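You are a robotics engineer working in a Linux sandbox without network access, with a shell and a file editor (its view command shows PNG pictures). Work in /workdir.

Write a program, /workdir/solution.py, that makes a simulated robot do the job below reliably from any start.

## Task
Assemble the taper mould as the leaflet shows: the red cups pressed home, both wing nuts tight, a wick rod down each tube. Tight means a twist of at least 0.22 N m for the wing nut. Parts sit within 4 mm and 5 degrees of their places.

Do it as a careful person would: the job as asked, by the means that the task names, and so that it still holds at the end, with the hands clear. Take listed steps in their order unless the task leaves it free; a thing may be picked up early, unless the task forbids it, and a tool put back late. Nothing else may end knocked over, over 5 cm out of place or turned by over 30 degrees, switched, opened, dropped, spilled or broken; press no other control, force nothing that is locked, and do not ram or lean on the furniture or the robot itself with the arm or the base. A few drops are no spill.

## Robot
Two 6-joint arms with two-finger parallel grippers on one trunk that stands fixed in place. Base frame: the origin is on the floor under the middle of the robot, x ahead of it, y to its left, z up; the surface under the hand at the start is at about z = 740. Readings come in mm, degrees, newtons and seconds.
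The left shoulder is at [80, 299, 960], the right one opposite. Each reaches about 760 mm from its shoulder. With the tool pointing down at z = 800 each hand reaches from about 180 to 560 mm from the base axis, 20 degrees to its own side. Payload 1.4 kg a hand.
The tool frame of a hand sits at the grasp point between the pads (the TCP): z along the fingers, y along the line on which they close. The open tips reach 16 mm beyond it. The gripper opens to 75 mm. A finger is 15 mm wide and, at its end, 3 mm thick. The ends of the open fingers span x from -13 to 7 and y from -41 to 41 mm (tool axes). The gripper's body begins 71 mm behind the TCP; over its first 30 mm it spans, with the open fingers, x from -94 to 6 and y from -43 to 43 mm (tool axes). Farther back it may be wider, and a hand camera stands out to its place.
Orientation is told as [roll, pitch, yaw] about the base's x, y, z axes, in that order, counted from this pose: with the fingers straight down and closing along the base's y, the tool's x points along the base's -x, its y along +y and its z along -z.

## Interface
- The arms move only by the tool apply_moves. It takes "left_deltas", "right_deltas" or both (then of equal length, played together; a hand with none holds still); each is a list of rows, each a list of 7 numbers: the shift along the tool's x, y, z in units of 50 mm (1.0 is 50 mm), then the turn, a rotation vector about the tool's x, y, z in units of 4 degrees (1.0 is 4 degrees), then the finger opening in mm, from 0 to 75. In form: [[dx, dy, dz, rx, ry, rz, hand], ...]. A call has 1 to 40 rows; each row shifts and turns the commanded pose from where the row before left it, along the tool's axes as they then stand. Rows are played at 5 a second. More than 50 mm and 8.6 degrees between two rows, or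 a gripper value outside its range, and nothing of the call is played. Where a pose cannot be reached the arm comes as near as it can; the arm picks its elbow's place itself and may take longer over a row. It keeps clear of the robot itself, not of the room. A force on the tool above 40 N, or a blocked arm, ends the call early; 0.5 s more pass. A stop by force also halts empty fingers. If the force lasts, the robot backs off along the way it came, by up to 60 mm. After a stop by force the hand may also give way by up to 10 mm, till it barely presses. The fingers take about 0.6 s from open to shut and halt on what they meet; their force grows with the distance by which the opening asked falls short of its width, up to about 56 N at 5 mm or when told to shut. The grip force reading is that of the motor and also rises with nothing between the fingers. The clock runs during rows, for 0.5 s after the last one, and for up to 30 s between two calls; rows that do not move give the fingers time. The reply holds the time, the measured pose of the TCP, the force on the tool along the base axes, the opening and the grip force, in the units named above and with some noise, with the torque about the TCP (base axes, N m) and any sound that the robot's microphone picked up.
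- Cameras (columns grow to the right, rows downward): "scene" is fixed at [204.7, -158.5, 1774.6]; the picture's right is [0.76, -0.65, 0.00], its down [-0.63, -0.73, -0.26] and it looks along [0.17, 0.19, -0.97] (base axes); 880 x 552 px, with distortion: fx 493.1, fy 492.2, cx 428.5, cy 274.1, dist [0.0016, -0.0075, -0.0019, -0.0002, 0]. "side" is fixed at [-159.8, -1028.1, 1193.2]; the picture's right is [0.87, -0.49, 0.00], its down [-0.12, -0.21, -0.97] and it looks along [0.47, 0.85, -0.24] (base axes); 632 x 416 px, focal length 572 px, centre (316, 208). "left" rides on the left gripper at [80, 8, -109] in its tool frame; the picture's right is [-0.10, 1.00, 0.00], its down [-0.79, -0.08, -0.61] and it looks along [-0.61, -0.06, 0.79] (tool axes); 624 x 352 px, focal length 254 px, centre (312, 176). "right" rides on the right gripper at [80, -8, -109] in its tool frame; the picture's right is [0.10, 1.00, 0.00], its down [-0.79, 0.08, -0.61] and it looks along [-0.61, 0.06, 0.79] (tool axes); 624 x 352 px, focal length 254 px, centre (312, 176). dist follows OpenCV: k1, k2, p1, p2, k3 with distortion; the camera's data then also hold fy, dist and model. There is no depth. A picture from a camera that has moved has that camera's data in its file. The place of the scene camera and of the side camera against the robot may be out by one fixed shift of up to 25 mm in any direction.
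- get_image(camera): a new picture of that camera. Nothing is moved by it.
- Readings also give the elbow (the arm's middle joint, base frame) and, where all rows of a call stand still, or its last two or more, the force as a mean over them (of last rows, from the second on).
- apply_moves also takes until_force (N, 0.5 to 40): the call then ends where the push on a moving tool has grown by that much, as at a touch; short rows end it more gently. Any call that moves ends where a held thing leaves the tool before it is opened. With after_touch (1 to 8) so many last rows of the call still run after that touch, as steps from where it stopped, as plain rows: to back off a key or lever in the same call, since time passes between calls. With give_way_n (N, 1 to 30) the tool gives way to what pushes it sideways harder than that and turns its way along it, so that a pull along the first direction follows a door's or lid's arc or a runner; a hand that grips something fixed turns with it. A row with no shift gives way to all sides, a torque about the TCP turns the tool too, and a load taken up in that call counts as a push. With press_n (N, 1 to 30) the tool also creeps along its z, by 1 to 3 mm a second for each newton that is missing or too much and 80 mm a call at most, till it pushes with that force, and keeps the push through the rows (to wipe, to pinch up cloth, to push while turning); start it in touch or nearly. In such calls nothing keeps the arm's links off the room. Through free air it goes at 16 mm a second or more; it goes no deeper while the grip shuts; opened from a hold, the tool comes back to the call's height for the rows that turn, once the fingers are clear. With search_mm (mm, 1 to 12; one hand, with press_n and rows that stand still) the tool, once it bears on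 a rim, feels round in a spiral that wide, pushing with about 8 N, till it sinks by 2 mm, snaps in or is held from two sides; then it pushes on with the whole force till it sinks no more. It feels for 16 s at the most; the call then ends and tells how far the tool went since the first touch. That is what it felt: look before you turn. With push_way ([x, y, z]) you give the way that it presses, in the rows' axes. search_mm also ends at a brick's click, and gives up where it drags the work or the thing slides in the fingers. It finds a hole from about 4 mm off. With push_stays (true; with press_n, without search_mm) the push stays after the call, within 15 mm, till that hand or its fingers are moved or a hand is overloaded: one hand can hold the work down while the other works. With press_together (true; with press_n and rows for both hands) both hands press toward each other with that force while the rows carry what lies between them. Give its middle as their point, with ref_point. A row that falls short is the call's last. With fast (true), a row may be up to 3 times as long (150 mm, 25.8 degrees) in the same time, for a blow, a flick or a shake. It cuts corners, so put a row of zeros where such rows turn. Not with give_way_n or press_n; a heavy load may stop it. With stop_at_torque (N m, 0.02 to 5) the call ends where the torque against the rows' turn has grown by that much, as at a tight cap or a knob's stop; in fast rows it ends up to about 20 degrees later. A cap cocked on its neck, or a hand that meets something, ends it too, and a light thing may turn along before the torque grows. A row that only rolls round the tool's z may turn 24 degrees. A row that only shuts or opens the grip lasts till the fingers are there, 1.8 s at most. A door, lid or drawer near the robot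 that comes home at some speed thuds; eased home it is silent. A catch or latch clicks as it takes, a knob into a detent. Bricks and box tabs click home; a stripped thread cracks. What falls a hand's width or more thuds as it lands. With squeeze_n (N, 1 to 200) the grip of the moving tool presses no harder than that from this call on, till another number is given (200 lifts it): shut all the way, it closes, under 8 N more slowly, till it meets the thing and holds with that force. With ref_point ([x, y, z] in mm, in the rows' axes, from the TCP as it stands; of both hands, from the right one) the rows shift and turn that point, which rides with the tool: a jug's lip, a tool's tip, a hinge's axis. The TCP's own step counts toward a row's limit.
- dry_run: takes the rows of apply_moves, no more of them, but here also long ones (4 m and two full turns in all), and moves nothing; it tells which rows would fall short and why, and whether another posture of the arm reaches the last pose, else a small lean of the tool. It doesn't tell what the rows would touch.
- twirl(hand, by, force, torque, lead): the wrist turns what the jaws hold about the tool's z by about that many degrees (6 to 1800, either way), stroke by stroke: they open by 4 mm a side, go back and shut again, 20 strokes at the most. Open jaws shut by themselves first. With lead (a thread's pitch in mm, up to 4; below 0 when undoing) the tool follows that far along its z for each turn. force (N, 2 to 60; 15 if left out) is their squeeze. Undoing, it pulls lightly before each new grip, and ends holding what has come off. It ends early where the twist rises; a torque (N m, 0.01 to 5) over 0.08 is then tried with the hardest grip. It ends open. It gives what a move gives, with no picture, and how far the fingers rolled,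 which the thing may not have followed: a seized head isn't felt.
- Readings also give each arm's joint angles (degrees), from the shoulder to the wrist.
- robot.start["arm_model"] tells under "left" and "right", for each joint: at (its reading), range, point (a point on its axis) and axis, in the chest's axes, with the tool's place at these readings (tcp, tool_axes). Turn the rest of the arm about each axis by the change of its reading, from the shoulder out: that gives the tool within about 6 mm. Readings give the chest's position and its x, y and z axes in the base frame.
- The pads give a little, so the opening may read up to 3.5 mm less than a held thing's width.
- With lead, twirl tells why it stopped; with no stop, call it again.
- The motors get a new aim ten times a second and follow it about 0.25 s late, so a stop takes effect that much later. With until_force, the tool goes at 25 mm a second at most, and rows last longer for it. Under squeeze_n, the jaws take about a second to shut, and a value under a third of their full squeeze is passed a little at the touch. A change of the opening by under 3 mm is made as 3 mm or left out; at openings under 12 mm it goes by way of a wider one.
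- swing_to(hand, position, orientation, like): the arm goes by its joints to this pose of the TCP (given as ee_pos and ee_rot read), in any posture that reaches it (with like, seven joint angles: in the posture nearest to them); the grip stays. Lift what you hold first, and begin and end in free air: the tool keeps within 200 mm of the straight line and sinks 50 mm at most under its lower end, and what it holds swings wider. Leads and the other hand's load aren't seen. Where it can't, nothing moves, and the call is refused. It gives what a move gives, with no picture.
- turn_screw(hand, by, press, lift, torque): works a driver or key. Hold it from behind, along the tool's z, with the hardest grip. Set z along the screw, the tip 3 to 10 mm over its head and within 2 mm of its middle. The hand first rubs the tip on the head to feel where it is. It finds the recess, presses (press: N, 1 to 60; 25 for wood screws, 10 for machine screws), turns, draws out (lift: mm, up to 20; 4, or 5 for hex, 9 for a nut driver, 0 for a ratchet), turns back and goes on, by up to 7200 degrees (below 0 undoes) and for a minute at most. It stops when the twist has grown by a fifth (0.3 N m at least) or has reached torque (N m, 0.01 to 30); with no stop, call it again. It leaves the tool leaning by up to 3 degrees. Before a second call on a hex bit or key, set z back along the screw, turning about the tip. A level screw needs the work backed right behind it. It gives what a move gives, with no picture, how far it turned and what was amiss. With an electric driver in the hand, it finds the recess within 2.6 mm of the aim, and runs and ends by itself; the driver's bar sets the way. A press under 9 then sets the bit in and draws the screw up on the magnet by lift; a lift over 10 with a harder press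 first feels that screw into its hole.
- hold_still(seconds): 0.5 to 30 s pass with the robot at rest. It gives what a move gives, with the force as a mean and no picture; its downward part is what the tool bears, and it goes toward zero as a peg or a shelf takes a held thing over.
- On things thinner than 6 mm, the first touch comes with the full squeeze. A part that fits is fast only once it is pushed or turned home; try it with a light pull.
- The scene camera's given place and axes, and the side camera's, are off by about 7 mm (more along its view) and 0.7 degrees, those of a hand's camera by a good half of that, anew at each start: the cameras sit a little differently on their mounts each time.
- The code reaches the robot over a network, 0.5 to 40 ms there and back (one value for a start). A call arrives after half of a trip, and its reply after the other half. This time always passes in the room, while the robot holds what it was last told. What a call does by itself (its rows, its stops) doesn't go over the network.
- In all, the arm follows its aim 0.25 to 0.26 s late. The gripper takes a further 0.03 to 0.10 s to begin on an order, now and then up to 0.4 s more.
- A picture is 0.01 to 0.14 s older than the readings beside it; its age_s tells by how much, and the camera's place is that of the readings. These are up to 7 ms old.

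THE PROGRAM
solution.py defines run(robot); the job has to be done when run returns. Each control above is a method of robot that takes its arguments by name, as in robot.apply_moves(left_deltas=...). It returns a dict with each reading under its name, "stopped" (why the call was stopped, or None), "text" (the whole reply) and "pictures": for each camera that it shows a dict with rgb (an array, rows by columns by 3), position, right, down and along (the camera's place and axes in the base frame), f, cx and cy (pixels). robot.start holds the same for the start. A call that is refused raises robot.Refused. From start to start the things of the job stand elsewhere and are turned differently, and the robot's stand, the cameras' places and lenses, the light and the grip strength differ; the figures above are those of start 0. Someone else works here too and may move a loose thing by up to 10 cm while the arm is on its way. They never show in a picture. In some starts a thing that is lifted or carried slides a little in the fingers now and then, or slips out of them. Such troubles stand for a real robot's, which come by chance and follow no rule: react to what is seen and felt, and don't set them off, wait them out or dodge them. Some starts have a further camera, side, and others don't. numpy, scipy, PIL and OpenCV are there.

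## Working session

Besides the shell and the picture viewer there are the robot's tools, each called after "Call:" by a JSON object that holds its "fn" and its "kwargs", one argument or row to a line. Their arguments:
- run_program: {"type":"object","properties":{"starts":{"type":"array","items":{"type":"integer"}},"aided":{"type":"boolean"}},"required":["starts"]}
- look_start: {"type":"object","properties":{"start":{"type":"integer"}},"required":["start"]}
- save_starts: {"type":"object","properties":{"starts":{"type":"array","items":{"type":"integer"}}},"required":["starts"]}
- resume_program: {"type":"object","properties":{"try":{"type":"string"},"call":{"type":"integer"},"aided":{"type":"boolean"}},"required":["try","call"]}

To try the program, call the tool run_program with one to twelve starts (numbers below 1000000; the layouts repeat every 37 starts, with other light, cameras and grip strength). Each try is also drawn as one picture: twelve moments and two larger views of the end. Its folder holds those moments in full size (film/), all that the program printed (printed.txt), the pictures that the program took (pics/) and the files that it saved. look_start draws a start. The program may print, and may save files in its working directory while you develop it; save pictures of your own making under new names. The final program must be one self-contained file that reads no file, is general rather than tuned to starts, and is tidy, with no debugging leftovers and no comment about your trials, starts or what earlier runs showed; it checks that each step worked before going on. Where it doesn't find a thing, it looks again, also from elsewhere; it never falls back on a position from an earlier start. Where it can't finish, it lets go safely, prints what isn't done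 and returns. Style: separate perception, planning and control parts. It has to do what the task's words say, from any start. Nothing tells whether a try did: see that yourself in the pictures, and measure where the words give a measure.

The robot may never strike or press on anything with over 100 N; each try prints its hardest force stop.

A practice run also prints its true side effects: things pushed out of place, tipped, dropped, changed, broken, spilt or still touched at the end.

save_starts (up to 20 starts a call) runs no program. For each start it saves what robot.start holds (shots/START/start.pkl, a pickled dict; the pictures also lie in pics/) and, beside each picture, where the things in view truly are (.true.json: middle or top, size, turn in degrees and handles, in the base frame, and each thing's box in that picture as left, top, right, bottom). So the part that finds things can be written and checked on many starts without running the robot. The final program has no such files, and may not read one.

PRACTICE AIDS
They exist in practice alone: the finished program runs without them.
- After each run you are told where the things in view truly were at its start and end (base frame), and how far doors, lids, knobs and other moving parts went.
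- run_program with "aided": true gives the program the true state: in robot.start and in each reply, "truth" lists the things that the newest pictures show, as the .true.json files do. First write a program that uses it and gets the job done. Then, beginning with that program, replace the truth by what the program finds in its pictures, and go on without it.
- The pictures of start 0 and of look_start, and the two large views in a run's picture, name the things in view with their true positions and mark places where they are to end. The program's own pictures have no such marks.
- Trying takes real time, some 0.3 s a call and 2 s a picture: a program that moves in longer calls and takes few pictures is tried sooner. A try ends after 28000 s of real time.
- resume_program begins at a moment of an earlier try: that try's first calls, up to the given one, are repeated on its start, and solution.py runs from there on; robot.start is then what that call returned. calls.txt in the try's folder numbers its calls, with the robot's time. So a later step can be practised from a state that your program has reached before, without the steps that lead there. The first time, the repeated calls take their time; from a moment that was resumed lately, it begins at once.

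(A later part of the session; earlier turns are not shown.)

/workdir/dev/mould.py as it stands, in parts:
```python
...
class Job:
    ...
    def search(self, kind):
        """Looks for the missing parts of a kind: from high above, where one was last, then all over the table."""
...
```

```bash
cd /workdir; cat > dev/t80.py <<'EOF'
import glob,re,sys,collections
R=collections.defaultdict(list)
for d in sorted(glob.glob(f'/workdir/runs/{sys.argv[1]}_*')):
    L=open(d+'/log.txt').read().split('\n'); row=[]
    for i,l in enumerate(L):
        m=re.search(r'RESULT (\w+) (\w+) (\d+)s slant (\d+) off ([\d.]+)',l)
        if m:
            pop=any('POP' in x for x in L[i+1:i+4])
            R[m[1],m[5]].append((m[2],int(m[3]),pop,int(m[4]))); row.append(f'{m[1][0]}{m[2][0]}'+('!' if pop else ''))
            if len(row)==1 or 'last' in dir() and last!=m[4]: row[-1]=f'[{m[4]}]'+row[-1]
            last=m[4]
    print(d[-3:],' '.join(row))
for k,v in sorted(R.items()):
    print(k,len(v),dict(sorted(collections.Counter(x[0] for x in v).items())),'pops',sum(x[2] for x in v),'mean t %.0f'%(sum(x[1] for x in v)/len(v)))
EOF
python3 dev/t80.py 034; cat dev/src/m_arm.py
```

```text
123 [16]r1 h0 r1 oN h0 r1 h0 [30]h0 r1 r1 h0 o1 h0 r1 [45]r1 h0 h0 o0 r0 r1 h1 [8]h0 r1 r2 o1 h0 r1 h0
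124 [15]h0 r0 h0 o1 r0 h0 r1 h0 r1 r0 h0 o0 r0 h0 [23]r1 h0 r1 o2 h0 h2 r1 [15]h0 r0 o0 h0 r0 h0 r1
128 [8]r0 h0 r0 h0 o0 h2 r2 [23]h0 r1 r1 h0 o1 h2 r1 [31]r0 h0 h0 o4 r1 h0 r0 [38]r1 h0 o1 rN h2 r1 h0
129 [15]h0 r1 h0 r1 o1 r1 h0 r1 h0 oN r2 h2 h2 r4 [23]h0 r1 h0 o1 r1 h0 r2 [30]r1 h0 o2 h0 rN rN
134 [23]h0 r1 h0 o1 r1 rN hN r1 h0 r1 h0 o0 h2 r1 [45]h0 r1 r2 oN!
135 [8]r1 h0 r1 h0 o0 h0 r1 [15]r1 h0 h0 o0 r0 h1 r1 [30]h0 r0 o3 h0 r1 r1 h2 [52]h0 r0 h0 r1 o0 h0 r1
139 [23]h0 r1 o0 r1 h0 r2 h0 [37]h0 r1 r0 o1 h0 r1 h0 [8]h0 r0 oN r1 h0 h1 r1 [44]r0 h0 [48]rN hN oN h2 r0
140 [15]h0 r2 o0 r0 h0 r1 h2 [23]h0 r1 r1 h0 o1 h1 r1 [30]r1 h0 o0 r1 h0 r1 h0 [44]h0 [47]r1 r0 h0 oN
141 [0]h0 r1 r1 h0 oN h0 r2 [23]h0 r1 h0 r1 o1 r2 h0 [30]r1 h0 r0 o0 h0 h1 r1 [52]h0 r1 o0 h1!
142 [0]r1 h0 r0 o0 h0 r1 h0 [8]h0 r0 h0 o0 r0 h0 r1 [15]h0 r0 o1 h0 r0 r2 h0 [23]h0 r0 r1 o0 h0 h0 r0
143 [23]h0 r1 o1 r1 h0 h0 r0 [30]rN hN oN r3 h0 rN h0 r1 h0 h0 r0 o0 h0 r0 [38]h0 r0 h0 r1 o1
147 [0]r2 h0 h0 r3 o0 r2 hN [8]h0 r0 h0 oN r1 r1 h0 [15]r1 h0 r0 o1 h0 h0 r1 [23]h0 r3 h0 r2 o1 r1 h2
('hop', '0.0') 47 {'0': 46, 'None': 1} pops 0 mean t 15
('hop', '1.5') 46 {'0': 42, '1': 1, '2': 2, 'None': 1} pops 1 mean t 19
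('hop', '2.5') 42 {'0': 26, '1': 5, '2': 9, 'None': 2} pops 0 mean t 27
('old', '1.5') 47 {'0': 18, '1': 16, '2': 2, '3': 1, '4': 1, 'None': 9} pops 1 mean t 26
('rub', '0.0') 47 {'0': 13, '1': 30, '2': 2, '3': 1, 'None': 1} pops 0 mean t 24
('rub', '1.5') 46 {'0': 15, '1': 22, '2': 4, '3': 2, 'None': 3} pops 0 mean t 26
('rub', '2.5') 43 {'0': 6, '1': 26, '2': 7, '4': 1, 'None': 3} pops 0 mean t 28
# ======================================================================================================
# Control: one arm
# ======================================================================================================

JOINT_STIFFNESS = np.array([80, 80, 80, 10, 10, 10]) * 1e3
JOINT_DRAG = np.array([0.25, 0.7, 0.6, 0.45, 0.42, 0.44]) * DEG
MOST_BIAS, END_MARGIN, MOST_MISS = 1.2 * DEG, 1.0 * DEG, 12.0
ROWS_PER_CALL = 40
ROW_UNITS = np.repeat([50, 4 * DEG], 3)
ROW_GRAIN = np.repeat([0.1, 0.01 * DEG], 3)  # rows in whole steps of this are followed exactly
SHAKE = JOINT_DRAG * (1.6, 1, -1, 1, 1, 1)
PULSE = np.array([0.25, 0.5, 0.7, 0.85, 1, 1, 0.75, 0.5, 0.25, 0])


def check(stopped):
    if stopped:
        raise Interrupted(stopped)


def within_row_limits(start, commands):
    """The joint vectors, with further ones between those that lie too far apart for one row."""
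    while True:
        starts = np.r_[start[None], commands[:-1]]
        steps = difference(forward(commands), forward(starts))
        counts = np.maximum(norm(steps[:, :3]) / 48, norm(steps[:, 3:]) / (8.4 * DEG)).astype(int) + 1
        if counts.max() == 1:
            return commands
        commands = np.concatenate([np.linspace(a, b, count + 1)[1:] for a, b, count in zip(starts, commands, counts)])


class Arm:
    """Moves one arm by its joints, keeps track of what it was last told, and learns where it truly is."""

    def __init__(self, robot, side, board, random):
        self.robot, self.side, self.random, self.sounds = robot, side, random, ""
        self._read(robot.start)
        self.command, self.command_known = self.joints, False
        self.opening, self.bias = WIDE_OPEN, np.zeros(6)
        picture = robot.start["pictures"][side]
        seat = invert(shoulder_frame(side) @ forward(self.joints)) @ View(picture).camera
        self.model = ArmModel(invert(board) @ shoulder_frame(side), seat)

    def _read(self, reply):
        def reading(name):
            return np.array(reply[f"{self.side}_{name}"], float)

        joints = read_joints(self.side, reading("joint angles"))
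        reported = invert(shoulder_frame(self.side)) @ read_pose(reading("ee_pos"), reading("ee_rot"))
        weights = 1 / np.r_[np.full(3, 0.12), np.full(3, 0.08 * DEG)]
        slopes, gap = jacobian(joints) * weights[:, None], difference(reported, forward(joints)) * weights
        self.joints = joints + np.linalg.solve(slopes.T @ slopes + np.eye(6) / (0.07 * DEG) ** 2, slopes.T @ gap)
        self.force, self.moment = reading("wrist_force"), reading("moment")
        self.width, self.grip_force, self.reply = float(reading("gripper_width")), reading("finger_force"), reply
        self.sounds += " ".join(line for line in reply["text"].splitlines() if line.startswith("heard"))

    @property
    def lags(self):
        return self.command - self.joints

    @property
    def tool(self):
        return self.model.tool(self.joints, self.lags)

    def within_range(self, joints):
        """The nearest joint readings at which no joint, as read or as it truly stands, is at its end."""
        errors = self.model.true_joints(joints) - joints
        return np.clip(joints, JOINT_LOW + END_MARGIN - errors.clip(max=0), JOINT_HIGH - END_MARGIN - errors.clip(0))

    def play(self, commands, opening=None, **options):
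        """Plays one row for each commanded joint vector. Gives the reason if the robot stopped it early."""
        self.opening = self.opening if opening is None else float(np.clip(opening, 0, WIDE_OPEN))
        commands = within_row_limits(self.command, self.within_range(np.array(commands)))
        for first in range(0, len(commands), ROWS_PER_CALL):
            rows, frame = [], forward(self.command)
            for goal in forward(commands[first:first + ROWS_PER_CALL]):
                step = (difference(invert(frame) @ goal, np.eye(4)) / ROW_GRAIN).round() * ROW_GRAIN
                frame = frame @ nudged(np.eye(4), step)
                rows.append([*(step / ROW_UNITS).tolist(), self.opening])
            try:
                self._read(self.robot.apply_moves(**{f"{self.side}_deltas": rows}, **options))
            except self.robot.Refused as refusal:
                return str(refusal)
            self.command = inverse(frame)[0]
            if self.reply["stopped"]:
                self.command, self.command_known = self.joints, False
                return self.reply["stopped"]
            if "out of reach" in self.reply["text"]:
                self.command, self.command_known = self.joints + self.bias, False
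        return None

    def rest(self, rows=1, opening=None, **options):
        return self.play([self.command] * rows, opening, **options)

    def anchor(self):
        """Tells the robot the present pose outright, so that the rows start from a known one. In free air only."""
        frame = shoulder_frame(self.side) @ forward(self.joints)
        joints = self.joints
        try:
            self._read(self.robot.swing_to(hand=self.side, position=pos(frame).tolist(),
                                           orientation=pose_angles(frame).tolist()))
        except self.robot.Refused:
            return
        self.command, self.command_known = joints, not self.reply["stopped"]

    def paced(self, path, speed):
        """Rows along a path of joint vectors, eased at both ends, at about this many mm for each row."""
        path = np.r_[self.command[None], path]
        frames = forward(path)
        steps = difference(frames[1:], frames[:-1])
        lengths = np.max([norm(steps[:, :3]), 290 * norm(steps[:, 3:]), 290 * abs(np.diff(path, axis=0)).max(1)], 0)
        run = np.r_[0, np.cumsum(lengths + 1e-6)]
        count = int(run[-1] / speed) + 2
        pace = np.minimum(1, np.minimum(np.arange(count) + 1, count - np.arange(count)) / 2.5)
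        stations = np.cumsum(pace) / pace.sum() * run[-1]
        return np.stack([np.interp(stations, run, column) for column in path.T], 1)

    def follow(self, path, speed=30.0, opening=None, **options):
        """Moves along a path of joint readings, leading each joint by what its friction holds it back."""
        path = np.r_[self.joints[None], path]
        lead, leads = self.lags - self.bias, []
        for step in np.diff(path, axis=0):
            lead = np.clip(lead + 3 * step, -JOINT_DRAG, JOINT_DRAG)
            leads.append(lead)
        return self.play(self.paced(path[1:] + self.bias + leads, speed), opening, **options)

    def shake(self, path, rocking=SHAKE):
        """Rocks the joints as they go along a path, less and less at its end, so that friction leaves them there."""
        swings = np.r_[np.full(len(path) - 1, 1.6), np.linspace(1.6, 0.6, 7), 0]
        path = np.r_[path, [path[-1]] * 7]
        return self.play(path + (swings * (-1.0) ** np.arange(len(swings))[::-1])[:, None] * rocking)

    def creep(self, tools, point=(0, 0, 0), weight=0.0):
        """Shakes along poses near the present one. The first joint, whose play is the worst, stays where it is.

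        The others make up for it at a point that rides with the tool, and bear down on it with a weight (N).
        Gives the readings that they aimed at.
        """
        joints = self.model.solve(tools)[0]
        slopes = jacobian(self.joints, point) * np.repeat([1, 40], 3)[:, None]
        lack = joints[:, 0] - self.joints[0] - self.model.play(self.lags)[0]
        joints[:, 1:] += lack[:, None] * np.linalg.lstsq(slopes[:, 1:], slopes[:, 0], rcond=None)[0]
        commands = np.c_[np.full(len(joints), self.command[0]), (joints + self.bias)[:, 1:]]
        check(self.shake(commands + self.yielding(-weight * EZ, point), SHAKE * (np.arange(6) > 0)))
        return joints[-1]

    def miss(self, goal, point):
        return norm((carry(self.tool, point) - carry(goal, point)) * (1, 1, 0.5))

    def settle(self, goal, point=(0, 0, 0), tolerance=0.6, tries=4):
        """Brings a point that rides with the tool to its place at the goal pose."""
        for attempt in range(tries):
            aimed = self.model.solve(goal)[0]
            if attempt == 0 and abs(aimed[0] - self.joints[0]) > 0.25 * DEG:
                check(self.shake((aimed + self.bias)[None]))
            else:
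                aimed = self.creep(goal[None], point)
            if self.miss(goal, point) > MOST_MISS:
                raise Interrupted("something is in the hand's way")
            self.bias[1:] += (aimed - self.joints)[1:] * (0.6 if attempt == 0 else 0.4)
            self.bias = np.clip(self.bias, -MOST_BIAS, MOST_BIAS)
            if self.miss(goal, point) < tolerance:
                break

    def sink(self, goal, point=(0, 0, 0), step=2.5):
        """Creeps straight down to a pose."""
        height = max(pos(self.tool)[2] - pos(goal)[2], 0)
        heights = np.linspace(height, 0, int(height / step) + 2)[1:]
        self.creep(shifted(goal, heights[:, None] * EZ), point)

    def line(self, goal):
        """The joint readings along a straight way of the tool, as far as the arm can follow it."""
        step = difference(goal, self.tool)
        count = int(max(norm(step[:3]), 290 * norm(step[3:])) / 8) + 1
        path, _, stretch = self.model.solve(blend(self.tool, goal, np.arange(count + 1) / count))
        possible = (self.within_range(path) == path).all(1) & (stretch > 0)
        return path[1:max(np.argmin(np.r_[True, possible[1:], False]), 2)]

    def yielding(self, force, point):
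        """How far the command has to lead the joints for a point that rides with the tool to exert this force."""
        return force @ rot(self.model.shoulder()) @ jacobian(self.joints, point)[:3] / JOINT_STIFFNESS

    def push(self, force, point, aslant=0.0):
        """Pushes down with a point of the tool for a moment; a little outward too, where that spares the wrist.

        Gives the reason if the robot stopped the push.
        """
        shoulder = self.model.shoulder()
        lever = carry(self.tool, point) - carry(shoulder, chain(self.model.true_joints(self.joints))[0][3])
        outward = unit((pos(self.tool) - pos(shoulder)) * (1, 1, 0))
        way = np.clip(lever @ outward / -lever[2], 0, aslant) * outward - EZ
        return self.play(self.command + PULSE[:, None] * self.yielding(force * way, point))

    def heard(self, sound):
        """Whether a sound came since it was last asked for."""
        came, self.sounds = sound in self.sounds, self.sounds.replace(sound, "")
        return came

    def picture(self):
        """A view of the hand's camera, with the hand itself hidden, placed by what is known of the arm."""
        picture = self.robot.get_image(camera=self.side)["pictures"][self.side]
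        view = View(picture)
        if self.width > WIDE_OPEN - 1 and len(self.model.seat_sightings) < 6:
            fit = locate_seat(picture, self.model.nominal_seat)
            if fit.share > 0.6:
                self.model.learn_seat(fit.frame, fit.information)
        view.camera = self.model.seat()
        view.hide(finger_pieces(self.width), 5)
        view.hide(HAND_BODY, 16)
        view.camera = self.model.camera(self.joints, self.lags)
        return view

    def locate(self, view):
        """Finds from the board where the camera of the latest view truly was. Tells whether that is known well."""
        doubt = self.model.camera_doubt(self.joints, self.lags)
        fit = view.fit = locate_camera(view, doubt, self.random)
        if fit.surprise > 60 or fit.found < 0.45 * fit.sought - 8:
            fit = view.fit = max(fit, locate_camera(view, doubt + spread(12, 3), self.random), key=lambda f: f.found)
            if fit.found < max(100, 0.65 * fit.sought):
                return False
        if fit.found < np.clip(0.7 * fit.sought, 20, 50):
            return np.trace(doubt[:3, :3]) < 4 ** 2
        self.model.learn(self.joints, self.lags, fit.frame, fit.information)
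        view.camera = fit.frame
        return True
```

```bash
cd /workdir; grep -n "RESULT\|POP" runs/034_start141/log.txt | tail -3; awk '/TRIAL/{n=NR} {a[NR]=$0} /POP/{for(i=n-3;i<=NR;i++) print substr(a[i],1,200); exit}' runs/034_start141/log.txt
```

```text
495: 588 1262 RESULT hop 1 35s slant 52 off 1.5  held tube [  0.6 -25.6 827.5] tilt 1 err [0.6 0.4 0.5] ttilt 179 tyaw -26
496: 589 1265 POP
517:    if strat.trial(h,goal,name,off): log('POP'); raise RuntimeError('pop')
 571 1222   look127 r 94/115 s1 m[-0.1  0.2 -0.2] cpu0.5 hf 30/108 s2 d[ 1.1 -0.1  1.  -0.2 -1.1  0.4] held tube [  0.6 -25.8 826.7] tilt 0 err [0.6 0.2 0.7] ttilt 180 tyaw -26 n=00124
 571 1222 RESULT old 0 15s slant 52 off 1.5  held tube [  0.6 -25.8 826.7] tilt 0 err [0.6 0.2 0.7] ttilt 180 tyaw -26
 574 1227   look128 r 79/111 s0 m[ 0.  -0.1  0.1] cpu0.5 hf 32/107 s1 d[ 0.4  0.1  0.9 -0.  -1.7  0.1] held tube [ -0.5 -26.3 848.3] tilt 0 err [0.5 0.7 0.3] ttilt 180 tyaw -26 n=00124
 574 1227 TRIAL hop off [-1.4  0.6] slant 52
 577 1234   settled [-1.6  0.6 -0.8] tcp [-11.1 -24.1 858.3] sl 52 F [ 0.3  0.2 -0.3] M [-4  1  2] w 23.2 g 20
 577 1234     arc miss [-1.3  0.7] above 5.2
 578 1236     dip h 11.7 foot [-0.2  1.3] lean [1.  0.1] w 23.2
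 579 1240    !!  heard: pop
 579 1240     rub 0 h 11.2 foot [2.1 1.2] lean [-0.1 -0.4] w 23.2
 583 1248   settled [-0.3  1.3 -0.6] tcp [ -8.7 -22.8 858.4] sl 52 F [-0.2 -0.5  0.4] M [1 3 0] w 23.2 g 21
 583 1248     arc miss [-0.1  1.4] above 5.4
 584 1250     dip h 11.0 foot [2.6 2.6] lean [0.3 0.4] w 23.2
 585 1254     rub 0 h 6.0 foot [0.  0.4] lean [0.3 0.6] w 23.2
 586 1257   sunk [ 3.6 -0.6  7. ] tcp [ -7.6 -25.4 844.8] sl 53 F [-2.  -0.5  3.4] M [-2 15  2] w 23.2 g 21
 586 1257     sink h 4.0 foot [ 3.6 -0.6] lean [-0.9  0.6] w 23.2
 587 1262     rub 0 h 1.4 foot [ 0.4 -0.5] lean [0.1 0.6] w 23.2
 588 1262   look129 r 94/118 s0 m[-0.  -0.1  0.2] cpu0.4 hf 29/108 s2 d[ 1.6 -0.1  0.6 -0.3 -0.   0.4] held tube [  0.6 -25.6 827.5] tilt 1 err [0.6 0.4 0.5] ttilt 179 tyaw -26 n=00124
 588 1262 RESULT hop 1 35s slant 52 off 1.5  held tube [  0.6 -25.6 827.5] tilt 1 err [0.6 0.4 0.5] ttilt 179 tyaw -26
 589 1265 POP
```

```bash
cd /workdir; for s in 134 143 147 139; do echo == $s; awk '/TRIAL/{n=NR} {a[NR]=$0} /RESULT hop None/{for(i=n-1;i<=NR;i++) if (a[i] !~ /arc miss/) print substr(a[i],1,170); exit}' runs/034_start$s/log.txt; done
```

```text
== 134
 279  654   look65 r 127/170 s2 m[ 0.3 -0.3 -0. ] cpu0.3 hf 60/63 s2 d[-1.2 -0.   0.8 -0.   0.8  0. ] held tube [ -0.2  26.5 846. ] tilt 0 err [-0.2  0.5 -1. ] ttilt 0 ty
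 279  654 TRIAL hop off [2.4 0.7] slant 23
 280  656   settled [ 0.4 -0.3  0.3] tcp [  0.6  25.6 871. ] sl 23 F [ 0.  -0.3 -0.8] M [0 2 2] w 22.8 g 25
 281  658     dip h 10.7 foot [ 0.2 -0.3] lean [0.4 0.6] w 22.8
 282  664     rub 0 h 11.2 foot [0.7 1.7] lean [-0.3  0.1] w 22.8
 286  672   settled [ 0.7  0.5 -0.4] tcp [  2.7  26.2 870.3] sl 23 F [-1.5 -0.8 -0.3] M [ 0 -3 -2] w 22.8 g 25
 287  674     dip h 10.7 foot [0.1 0.4] lean [0.6 0.4] w 22.8
 288  679     rub 0 h 11.2 foot [1.5 0.3] lean [-0.3 -0. ] w 22.8
 292  687   settled [ 0.2  0.1 -2.2] tcp [  0.3  26.5 868.6] sl 23 F [ 1.8  0.6 -0.3] M [-3  1  0] w 22.8 g 26
 293  689     dip h 10.6 foot [ 0.2 -0.5] lean [ 0.9 -0.1] w 22.8
 294  694     rub 0 h 11.4 foot [0.3 1.4] lean [ 0.3 -0.6] w 22.8
 298  702   settled [-1.   0.1 -1.2] tcp [ -1.1  25.2 869.6] sl 22 F [-2.5 -0.9 -1.3] M [-1 -2 -3] w 22.8 g 25
 299  704     dip h 11.7 foot [-0.   0.8] lean [0.3 0.8] w 22.8
 300  709     rub 0 h 9.6 foot [-1.1 -1.2] lean [-0.1  0.9] w 22.8
 304  717   settled [-2.  -1.5 -0.2] tcp [  0.   25.1 870.6] sl 22 F [-2.9 -1.2 -0.7] M [-2  0  0] w 22.8 g 25
 305  719     dip h 10.6 foot [-1.5 -0.2] lean [ 1.2 -0. ] w 22.8
 306  724     rub 0 h 11.2 foot [ 3.3 -1.5] lean [-0.3 -0.3] w 22.8
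 310  732   settled [-0.9 -0.1 -2.7] tcp [ -1.5  25.8 868. ] sl 22 F [ 1.5  0.8 -0.6] M [-4  4  2] w 22.8 g 25
 311  734     dip h 11.2 foot [-0.7  1. ] lean [0.6 0.3] w 22.8
 312  740     rub 0 h 10.4 foot [-0.4 -2. ] lean [-0.1  0.4] w 22.8
 316  747   settled [2.7 0.8 1.5] tcp [  3.1  25.4 872.2] sl 23 F [-0.3 -0.5 -0.2] M [-1 -2  2] w 22.8 g 26
 317  749     dip h 10.6 foot [ 1.3 -0.3] lean [0.3 0.8] w 22.8
 318  755     rub 0 h 10.7 foot [ 3.  -1.4] lean [-0.6  0.4] w 22.8
 320  756   look66 r 132/176 s3 m[-0.5  0.3 -0.1] cpu0.2 hf 56/64 s1 d[-1.3  0.   0.5 -0.1  0.4  0. ] held tube [  4.2  24.6 844.6] tilt 0 err [ 0.2 -1.4 -1.4] ttilt 1 ty
 320  756 RESULT hop None 102s slant 23 off 2.5  held tube [  4.2  24.6 844.6] tilt 0 err [ 0.2 -1.4 -1.4] ttilt 1 tyaw -43
== 143
 328  698   look79 l 95/143 s8 m[-0.4 -0.7 -0.3] cpu0.5 hf 42/112 s6 d[ 1.7 -0.2 -0.2  0.6  3.5 -0.4] held tube [  1.4  28.7 854. ] tilt 0 err [ 4.4  1.7 -3. ] ttilt 8 ty
 328  698 TRIAL hop off [ 0. -0.] slant 30
 331  705   settled [-0.5 -1.5 -0.9] tcp [ -2.9  23.6 869.7] sl 30 F [-1.3  2.4 -0.9] M [-1 -2 -3] w 22.7 g 26
 332  707     dip h 8.5 foot [-0.4  0.2] lean [ 0.6 -0.4] w 22.7
 333  710   sunk [ 1.  -1.  11.3] tcp [ -3.3  25.3 860.9] sl 31 F [ 0.  -0.6  2.5] M [11  4  0] w 22.7 g 25
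 333  710     sink h 8.3 foot [ 1. -1.] lean [-0.8  0.2] w 22.7
 334  715     rub 0 h 8.7 foot [-2.6 -0.2] lean [ 0.  -0.5] w 22.7
 338  723   settled [-1.2  2.8 -5.6] tcp [ -1.7  27.  865. ] sl 30 F [ 0.7 -1.4 -0.5] M [-2 -1  3] w 22.7 g 26
 339  725     dip h 11.1 foot [0.2 1.1] lean [ 0.1 -0.6] w 22.7
 340  730     rub 0 h 11.2 foot [0.7 1.4] lean [-0.2 -0. ] w 22.7
 344  738   settled [-1.5  1.9 -1.6] tcp [ -4.   28.1 869.1] sl 30 F [ 1.8 -0.4  0.2] M [0 1 0] w 22.7 g 26
 345  740     dip h 12.6 foot [-0.6 -0.7] lean [ 0.6 -0.2] w 22.7
 346  745     rub 0 h 13.8 foot [-1.4  0.5] lean [ 0.1 -0.1] w 22.7
 350  753   settled [-0.8  0.5 -4.3] tcp [ -3.2  24.3 866.4] sl 30 F [ 2.  -1.1 -0.3] M [-2  2 -3] w 22.7 g 26
 351  755     dip h 11.2 foot [-1.  -0.9] lean [ 0.8 -0. ] w 22.7
 352  760     rub 0 h 9.5 foot [-1.5  1. ] lean [ 0.4 -0. ] w 22.7
 353  763   sunk [ 0.7 -0.6 10.7] tcp [ -3.6  24.6 860.3] sl 31 F [ 0.1 -0.7  4.9] M [ 3  9 -2] w 22.7 g 25
 353  763     sink h 7.7 foot [ 0.7 -0.6] lean [-0.2  0.4] w 22.7
 354  769     rub 0 h 7.6 foot [-4. -0.] lean [0.7 0.2] w 22.7
 358  776   settled [-0.4  0.3  1.6] tcp [ -1.9  26.3 872.2] sl 30 F [0.1 0.3 0. ] M [3 0 0] w 22.7 g 25
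 359  778     dip h 7.1 foot [0.6 0.3] lean [ 0.5 -0.6] w 22.7
 360  782   sunk [ 2.  -0.6  9.9] tcp [ -1.2  27.  859.5] sl 31 F [-2.1  1.5  0.7] M [1 6 3] w 22.7 g 26
 360  782     sink h 6.9 foot [ 2.  -0.6] lean [-0.6  0.3] w 22.7
 361  787     rub 0 h 7.2 foot [-3.8 -0.8] lean [ 0.6 -0.1] w 22.7
 365  795   settled [ 0.  -2.5  2.4] tcp [ -3.8  22.7 873. ] sl 30 F [ 1.   0.3 -0.4] M [-6  1 -5] w 22.7 g 26
 366  797     dip h 8.2 foot [-0.3  0. ] lean [ 0.7 -0.4] w 22.7
 367  800   sunk [ 0.8 -2.3 10.5] tcp [ -4.8  24.2 860. ] sl 31 F [ 1.  -1.3  3.7] M [-1  9 -5] w 22.7 g 25
 367  800     sink h 7.5 foot [ 0.8 -2.3] lean [-0.6  0.4] w 22.7
 368  805     rub 0 h 7.7 foot [-3.7  1.9] lean [ 0.4 -0.4] w 22.7
 371  811   settled [-0.3  0.2 -0.3] tcp [ -1.6  23.5 870.4] sl 30 F [0.2 0.1 0. ] M [ 2 -3  2] w 22.7 g 26
 372  813     dip h 7.2 foot [-1.1  0.5] lean [ 0.7 -0.6] w 22.7
 373  816   sunk [ 2.6 -1.2 10. ] tcp [ -0.9  24.  859.5] sl 31 F [-0.2 -0.5  3.5] M [-1 12 -3] w 22.7 g 25
 373  816     sink h 6.9 foot [ 2.6 -1.2] lean [-0.8  0.4] w 22.7
 374  821     rub 0 h 7.0 foot [-2.8  1.2] lean [0.7 0.2] w 22.7
 376  822   look80 l 126/149 s1 m[-0.1 -0.1 -0.2] cpu0.5 hf 44/112 s3 d[-0.7  0.1 -1.4 -0.4  1.7  0.2] held tube [ -0.5  25.6 838.4] tilt 1 err [ 5.5  0.6 -4.6] ttilt 14 
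 376  822 RESULT hop None 125s slant 30 off 0.0  held tube [ -0.5  25.6 838.4] tilt 1 err [ 5.5  0.6 -4.6] ttilt 14 tyaw -106
== 147
 270  581   look67 l 206/243 s1 m[0.1 0.1 0. ] cpu0.3 hf 32/64 s1 d[-0.1  0.1  0.4  0.  -1.6  0. ] held tube [ -0.5  77.8 847.1] tilt 1 err [-0.5 -0.2  2.1] ttilt 0 tyaw 
 270  581 TRIAL hop off [2.3 1. ] slant 0
 273  588   settled [ 0.7  0.1 -0.5] tcp [  2.9  78.4 871.5] sl 0 F [ 1.4 -1.4  0.1] M [ 2  2 -3] w 22.6 g 25
 274  590     dip h 13.8 foot [-0.3  0.3] lean [ 0.5 -0.5] w 22.6
 275  595     rub 0 h 14.1 foot [-0.3  0.3] lean [-0.2 -0.1] w 22.6
 279  602   settled [-1.3  0.3 -1.3] tcp [  2.6  78.6 870.8] sl 0 F [ 0.6 -0.8  0. ] M [2 2 2] w 22.6 g 25
 280  604     dip h 13.9 foot [-0.3 -0.2] lean [ 0.5 -0.4] w 22.6
 281  610     rub 0 h 14.4 foot [1.9 1.3] lean [-0.4 -0.2] w 22.6
 285  617   settled [ 0.4  1.8 -0.7] tcp [  2.2  81.3 871.3] sl 0 F [-2.4  1.3 -0.5] M [ 0 -2  2] w 22.6 g 25
 286  619     dip h 13.8 foot [1.7 0.5] lean [ 0.2 -0.2] w 22.6
 287  624     rub 0 h 13.4 foot [-0.2 -1.8] lean [0.  0.3] w 22.6
 291  632   settled [-1.2  0.4 -0.4] tcp [  0.7  77.8 871.6] sl 0 F [ 1.5 -1.1 -0.9] M [-1  4  0] w 22.6 g 25
 292  634     dip h 13.9 foot [0.2 0.3] lean [ 0.9 -0.1] w 22.6
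 293  639     rub 0 h 14.2 foot [ 2.3 -0.6] lean [-0.2  0.4] w 22.6
 297  646   settled [ 0.4  0.7 -0.6] tcp [  3.6  80.4 871.5] sl 0 F [ 1.4  0.5 -0.1] M [ 3  3 -4] w 22.6 g 24
 298  648     dip h 13.8 foot [ 0.3 -1.4] lean [ 0.5 -0.3] w 22.6
 299  654     rub 0 h 14.2 foot [ 0.  -0.6] lean [-0.2 -0. ] w 22.6
 303  661   settled [-0.1  1.7 -1.4] tcp [  1.   80.2 870.6] sl 0 F [ 1.1 -0.2 -0.1] M [ 1 -1  5] w 22.6 g 25
 304  663     dip h 13.6 foot [ 0.8 -0.7] lean [ 0.5 -0.2] w 22.6
 305  668     rub 0 h 12.1 foot [-1.2  0.3] lean [0.1 0.2] w 22.6
 309  676   settled [-1.   0.4 -0. ] tcp [  2.3  77.8 872. ] sl 0 F [-0.1  0.5 -0.8] M [-1 -2 -1] w 22.6 g 25
 310  678     dip h 13.5 foot [-1.2 -0.5] lean [ 0.9 -0.2] w 22.6
 311  683     rub 0 h 12.1 foot [-2.7  0.7] lean [ 0.6 -0.1] w 22.6
 313  684   look68 l 204/240 s2 m[ 0.3 -0.1  0. ] cpu0.3 hf 34/64 s1 d[-0.1  0.  -0.3  0.1 -2.2  0. ] held tube [  3.7  77.4 844.5] tilt 0 err [-0.3  0.4  1.5] ttilt 1 ty
 313  684 RESULT hop None 103s slant 0 off 2.5  held tube [  3.7  77.4 844.5] tilt 0 err [-0.3  0.4  1.5] ttilt 1 tyaw 30
== 139
 565 1242   look129 r 223/237 s0 m[0.1 0.1 0. ] cpu0.2 hf 64/64 s2 d[-1.2  0.   0.2  0.  -1.7  0. ] held tube [ -0.9  24.8 851.7] tilt 0 err [ 3.1 -2.2 -5.3] ttilt 4 tyaw
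 565 1242 TRIAL hop off [1.2 0.9] slant 48
 568 1248   settled [0.1 2.2 1.1] tcp [ -7.1  35.9 882.2] sl 48 F [ 0.1 -0.3 -0.4] M [0 3 1] w 22.4 g 24
 569 1250     dip h 9.6 foot [-0.6  0.6] lean [0.7 0.7] w 22.4
 570 1255     rub 0 h 10.0 foot [1.3 0.6] lean [-1.2  0.8] w 22.4
 574 1263   settled [ 1.4 -1.5 -0.8] tcp [ -4.3  33.1 880.2] sl 48 F [0.6 1.5 0.3] M [-1 -3  0] w 22.4 g 25
 575 1265     dip h 9.2 foot [-0.7 -2.4] lean [0.6 1.2] w 22.4
 576 1269     rub 0 h 6.6 foot [ 2.3 -1.4] lean [-0.6  0.4] w 22.4
 577 1272   sunk [3.1 0.4 9.6] tcp [ -5.4  33.2 869.5] sl 49 F [-1.9 -2.9  1.2] M [-4 -3 -2] w 22.4 g 24
 577 1272     sink h 6.6 foot [3.1 0.4] lean [-1.3  0.1] w 22.4
 578 1277     rub 0 h 6.3 foot [ 2.1 -2.8] lean [-0.8  0.8] w 22.4
 582 1285   settled [-1.3  1.  -2.7] tcp [ -8.4  36.3 878.5] sl 48 F [ 0.5  0.4 -0.8] M [-1  2  3] w 22.4 g 25
 583 1287     dip h 10.3 foot [-1.2  1.1] lean [0.9 0.4] w 22.4
 584 1292     rub 0 h 6.5 foot [ 0.6 -1. ] lean [0.2 0.6] w 22.4
 585 1294   sunk [2.6 1.5 9.7] tcp [ -8.1  35.8 869.5] sl 49 F [-1.1 -1.3  2.3] M [-2  4  2] w 22.4 g 24
 585 1294     sink h 6.7 foot [2.6 1.5] lean [-1.2  0.2] w 22.4
 586 1299     rub 0 h 6.2 foot [ 0.7 -2.5] lean [-0.7  1.2] w 22.4
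 590 1307   settled [0.9 0.4 1.4] tcp [ -8.1  33.6 882.3] sl 49 F [-0.8 -1.   0.4] M [-1  3 -1] w 22.4 g 24
 591 1309     dip h 5.5 foot [-0.4 -0.7] lean [0.1 1.4] w 22.4
 592 1312   sunk [ 4.5 -1.   8.8] tcp [ -7.   32.1 868.4] sl 50 F [-0.8 -0.5  1.3] M [0 4 2] w 22.4 g 24
 592 1312     sink h 5.8 foot [ 4.5 -1. ] lean [-1.9  1.2] w 22.4
 593 1317     rub 0 h 5.3 foot [ 1.9 -2. ] lean [-0.9  1.3] w 22.4
 597 1325   settled [-0.3 -0.7 -2.2] tcp [ -5.9  34.8 879. ] sl 48 F [-1.2 -1.2 -0.8] M [ 2 -3  0] w 22.4 g 24
 598 1327     dip h 7.5 foot [-1.2 -0.4] lean [1.1 0.7] w 22.4
 599 1330   sunk [ 3.7 -0.3  8.7] tcp [ -5.4  33.8 868.6] sl 49 F [-1.3  0.   2.5] M [ 1  0 -1] w 22.4 g 24
 599 1330     sink h 5.7 foot [ 3.7 -0.3] lean [-1.2  0. ] w 22.4
 600 1335     rub 0 h 5.1 foot [ 1.7 -4.1] lean [-0.5  0.8] w 22.4
 604 1343   settled [-1.7 -1.6 -2.5] tcp [ -9.3  32.5 878.7] sl 48 F [-1.2 -0.9 -0.6] M [ 4  1 -2] w 22.4 g 24
 605 1345     dip h 8.4 foot [-2.2 -1.1] lean [1.2 0.6] w 22.4
 606 1348   sunk [2.7 1.  8.8] tcp [ -8.2  33.  868.8] sl 49 F [-0.6  0.   0.1] M [-3  4  1] w 22.4 g 24
 606 1348     sink h 5.8 foot [2.7 1. ] lean [-0.8 -0.5] w 22.4
 607 1353     rub 0 h 5.2 foot [ 0.6 -1.3] lean [-0.3  0.4] w 22.4
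 611 1361   settled [-0.4 -1.8  0.1] tcp [ -7.2  31.6 881.1] sl 49 F [-0.1 -0.4 -0.6] M [ 3 -2 -5] w 22.4 g 24
 612 1363     dip h 5.3 foot [-2.1 -1.9] lean [0.5 1.4] w 22.4
 613 1366   sunk [3.1 0.5 8.5] tcp [ -6.4  32.6 868.3] sl 50 F [-0.3  0.2  2.3] M [ 2  7 -2] w 22.4 g 24
 613 1366     sink h 5.5 foot [3.1 0.5] lean [-1.5  0.4] w 22.4
 614 1371     rub 0 h 4.5 foot [ 2.4 -1.1] lean [-1.5  1.2] w 22.4
 616 1373   look130 r 214/228 s2 m[-0.1  0.2 -0.3] cpu0.4 hf 13/64 s1 d[-0.3 -0.2  0.7 -0.3 -0.8 -0.3] held tube [  1.1  25.  839.7] tilt 1 err [ 6.1 -4.  -7.3] ttilt 18 
 616 1373 RESULT hop None 131s slant 48 off 1.5  held tube [  1.1  25.  839.7] tilt 1 err [ 6.1 -4.  -7.3] ttilt 18 tyaw 17
```

```bash
cd /workdir/dev; for s in 128 140 143; do echo == $s; grep -n "RESULT\|INTERR\|!!\|PUT\|TAKE\|let go\|confirm\|LOSE\|SEARCH\|INSERT" ../runs/034_start$s/log.txt | tail -22 | cut -c1-190; done
```

```text
== 128
477: 564 1199 RESULT hop 0 17s slant 38 off 0.0  held tube [  0.2 -26.2 828. ] tilt 1 err [ 0.2 -0.2  2. ] ttilt 0 tyaw 150
486: 576 1230 RESULT old 1 26s slant 38 off 1.5  held tube [  1.2 -25.9 828.5] tilt 1 err [1.2 1.1 1.5] ttilt 1 tyaw 149
497: 593 1290 RESULT rub None 55s slant 38 off 1.5  held tube [ -0.2 -24.3 836.1] tilt 1 err [ 1.8 -6.3 -2.9] ttilt 16 tyaw 151
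518: 617 1351 RESULT hop 2 56s slant 38 off 1.5  held tube [-10.2 -16.4 814.8] tilt 3 err [ 3.8 -7.4 -5.2] ttilt 26 tyaw 152
528: 629 1381 RESULT rub 1 26s slant 38 off 2.5  held tube [ -1.1 -25.7 827.1] tilt 1 err [ 3.9 -9.7 -4.9] ttilt 26 tyaw 153
537: 638 1398 RESULT hop 0 12s slant 38 off 2.5  held tube [ -3.4 -26.4 824.1] tilt 1 err [  2.6 -10.4  -5.9] ttilt 27 tyaw 153
543: 645 1413   let go tube [  1.5 -25.8 826.8] tilt 1 err [ 7.5  2.2 11.8] ttilt 71 tyaw 169 tcp [ -0.  -22.7 854.5] sl 39 F [ 0.6 -0.3  0.7] M [ 4 -1 -3] w 33.9 g 0
545: 647 1414   confirm tube yaw -75 ev 0.00 0.00 0.05 tube [  0. -26. 826.] tilt 0 err [ 6.  2. 11.] ttilt 71 tyaw 169
548: 650 1426   confirm tube yaw -75 ev 1.00 0.02 0.09 tube [  0. -26. 826.] tilt 0 err [ 6.  2. 11.] ttilt 71 tyaw 169
549: 650 1426   LOSE tube [  0. -26. 826.] tilt 0 err [ 6.  2. 11.] ttilt 71 tyaw 169
550: 650 1426 INTERR Trying again: the tube isn't in its place.
554: 655 1442 INTERR Trying again: no way to take a tube.
558: 659 1447 INTERR Trying again: no way to take a tube.
562: 663 1452 INTERR Trying again: no way to take a tube.
566: 667 1458 INTERR Trying again: no way to take a tube.
570: 671 1463 INTERR Trying again: no way to take a tube.
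574: 675 1471 INTERR Trying again: no way to take a tube.
578: 679 1477 INTERR Trying again: no way to take a tube.
582: 683 1483 INTERR Trying again: no way to take a tube.
586: 687 1490 INTERR Trying again: no way to take a tube.
590: 691 1495 INTERR Trying again: no way to take a tube.
609:    return self.inspect(part.middle, lambda ways: 6 * (1 - ways @ way), CLOSE_LOOKS, part)
== 140
399: 482 1073  PUT 0 cost 0.7 cpu0.0 [  0. -78. 826.] slant 30
414: 504 1120 RESULT rub 1 25s slant 30 off 0.0  held tube [  0.8 -78.  825.4] tilt 0 err [ 0.8  0.  -0.6] ttilt 0 tyaw 132
423: 513 1136 RESULT hop 0 12s slant 30 off 0.0  held tube [  0.3 -77.6 825.6] tilt 0 err [ 0.3  1.4 -0.4] ttilt 0 tyaw 132
430: 523 1155 RESULT old 0 15s slant 30 off 1.5  held tube [  0.  -77.6 826.9] tilt 1 err [ 0.   0.4 -1.1] ttilt 1 tyaw 132
440: 535 1185 RESULT rub 1 26s slant 30 off 1.5  held tube [  1.1 -78.3 826.2] tilt 0 err [ 1.1 -0.3 -0.8] ttilt 1 tyaw 132
450: 545 1205 RESULT hop 0 17s slant 30 off 1.5  held tube [ -0.3 -77.4 825.4] tilt 0 err [ 0.7  0.6 -0.6] ttilt 0 tyaw 132
460: 555 1230 RESULT rub 1 21s slant 30 off 2.5  held tube [ -0.3 -77.9 825.5] tilt 0 err [ 0.7  1.1 -0.5] ttilt 1 tyaw 132
470: 565 1252 RESULT hop 0 17s slant 30 off 2.5  held tube [  0.6 -79.  826.2] tilt 0 err [ 0.6 -0.  -0.8] ttilt 0 tyaw 132
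476: 572 1267   let go tube [  0.3 -76.6 824.9] tilt 0 err [ 0.3  1.4 -1.1] ttilt 0 tyaw 132 tcp [ -3.5 -78.5 848.9] sl 30 F [-0.9  0.4  0.9] M [-3  1 -2] w 34.0 g 0
478: 574 1268   confirm tube yaw 15 ev 0.28 1.20 0.81 tube [  0. -78. 826.] tilt 0 err [0. 0. 0.] ttilt 0 tyaw 132
481: 576 1271   confirm tube yaw 15 ev 0.86 0.90 0.92 tube [  0. -78. 826.] tilt 0 err [0. 0. 0.] ttilt 0 tyaw 132
483: 577 1279 TAKE left tube [-191.1  177.6  751.5] tilt 89 err [-0.1  0.6 -0.5] ttilt 90 tyaw -90 cost 17.1 slant 1 open 40
492: 586 1296  PUT Nonew cost 16.4 cpu1.3 [-120.   15.  765.] slant 0
496: 591 1309   let go tube [-121.8   12.1  765. ] tilt 89 err [-0.8 -1.9 -0. ] ttilt 90 tyaw 180 tcp [-121.2  -11.3  773.7] sl 1 F [ 0.5 -1.3  0.1] M [ 2 -2  2] w 33.7 g 0
498: 593 1317 TAKE right tube [-121.8   12.1  765. ] tilt 90 err [-0.8 -1.9 -0. ] ttilt 90 tyaw 180 cost 8.4 slant 45 open 40
507: 604 1339  PUT 1 cost 5.1 cpu0.0 [  0. -26. 826.] slant 44
522: 626 1382 RESULT hop 0 16s slant 44 off 0.0  held tube [  0.8 -25.9 826.4] tilt 0 err [-0.2  0.1  0.4] ttilt 179 tyaw -75
532: 637 1408 RESULT rub 1 22s slant 47 off 0.0  held tube [  1.  -27.3 823.1] tilt 3 err [ 0.  -1.3 -3.9] ttilt 179 tyaw -75
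541: 645 1424 RESULT rub 0 11s slant 47 off 1.5  held tube [ -0.8 -25.  826.9] tilt 0 err [ 0.2 -0.  -3.1] ttilt 179 tyaw -75
550: 654 1439 RESULT hop 0 12s slant 47 off 1.5  held tube [ -0.4 -25.5 825. ] tilt 0 err [-0.4 -0.5 -3. ] ttilt 179 tyaw -75
563: 670 1491 RESULT old None 48s slant 47 off 1.5  held tube [  0.5 -26.3 832. ] tilt 0 err [ 1.5 -1.3 -4. ] ttilt 180 tyaw -75
564: 672 1496    !!  heard: pop
== 143
377: 461 1078 INTERR Trying again: the tube isn't in its place.
378: 463 1082 SEARCH tube
381: 465 1088 TAKE left tube [ -2.9 182.9 793.7] tilt 0 err [ 0.1 -0.1 -0.3] ttilt 0 tyaw 60 cost 1.6 slant 30 open 40
382: 467 1096   LOSE tube [-49.9  40.3 789. ] tilt 90 err [-10.9 -10.7   5. ] ttilt 59 tyaw -152
391: 476 1112  PUT 2 cost 0.9 cpu0.0 [  0.  26. 826.] slant 30
406: 500 1166 RESULT rub 1 26s slant 30 off 0.0  held tube [  0.6  27.  825.6] tilt 0 err [ 0.6  1.  -1.4] ttilt 0 tyaw 120
416: 510 1188 RESULT hop 0 17s slant 30 off 0.0  held tube [  0.7  26.3 826.7] tilt 0 err [ 0.7  0.3 -2.3] ttilt 0 tyaw 120
425: 519 1205 RESULT hop 0 12s slant 30 off 1.5  held tube [  1.5  27.1 823.7] tilt 0 err [ 1.5  1.1 -2.3] ttilt 0 tyaw 120
434: 529 1225 RESULT rub 0 15s slant 30 off 1.5  held tube [  0.6  25.3 824.1] tilt 0 err [ 0.6 -0.7 -1.9] ttilt 0 tyaw 120
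441: 539 1247 RESULT old 0 16s slant 30 off 1.5  held tube [  0.5  25.6 828.9] tilt 1 err [ 0.5 -0.4 -2.1] ttilt 0 tyaw 120
450: 548 1265 RESULT hop 0 12s slant 30 off 2.5  held tube [  1.7  26.3 823.5] tilt 1 err [ 0.7  0.3 -2.5] ttilt 1 tyaw 120
460: 556 1285 RESULT rub 0 15s slant 30 off 2.5  held tube [  0.8  26.4 826.3] tilt 1 err [ 0.8  0.4 -2.7] ttilt 1 tyaw 120
466: 563 1300   let go tube [  0.4  26.1 822.9] tilt 0 err [ 0.4  0.1 -3.1] ttilt 0 tyaw 120 tcp [ -4.2  26.6 848.2] sl 30 F [ 2.6 -1.5  0.4] M [2 0 2] w 34.0 g 0
468: 565 1301   confirm tube yaw 0 ev 0.14 1.20 0.77 tube [  0.  26. 826.] tilt 0 err [0. 0. 0.] ttilt 0 tyaw 120
471: 568 1314   confirm tube yaw 0 ev 0.61 0.98 0.84 tube [  0.  26. 826.] tilt 0 err [0. 0. 0.] ttilt 0 tyaw 120
473: 569 1322 TAKE left tube [121.2 183.1 793.4] tilt 0 err [ 0.2  0.1 -0.6] ttilt 0 tyaw -59 cost 2.5 slant 38 open 40
482: 582 1344  PUT 1 cost 1.7 cpu0.0 [  0. -26. 826.] slant 38
497: 603 1386 RESULT hop 0 17s slant 38 off 0.0  held tube [  1.1 -26.3 826.2] tilt 0 err [ 1.1 -0.3 -0.8] ttilt 0 tyaw -133
507: 614 1412 RESULT rub 0 21s slant 38 off 0.0  held tube [  0.5 -25.8 825. ] tilt 0 err [ 0.5  0.2 -1. ] ttilt 1 tyaw -134
517: 624 1433 RESULT hop 0 17s slant 38 off 1.5  held tube [  0.7 -25.9 825. ] tilt 0 err [ 0.7  0.1 -1. ] ttilt 0 tyaw -133
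527: 636 1463 RESULT rub 1 26s slant 38 off 1.5  held tube [  1.2 -25.3 824.8] tilt 0 err [ 1.2  0.7 -1.2] ttilt 0 tyaw -132
536: 648 1494 RESULT old 1 26s slant 38 off 1.5  held tube [ -0.7 -27.5 827.9] tilt 0 err [-0.7 -1.5 -1.1] ttilt 1 tyaw -132
```

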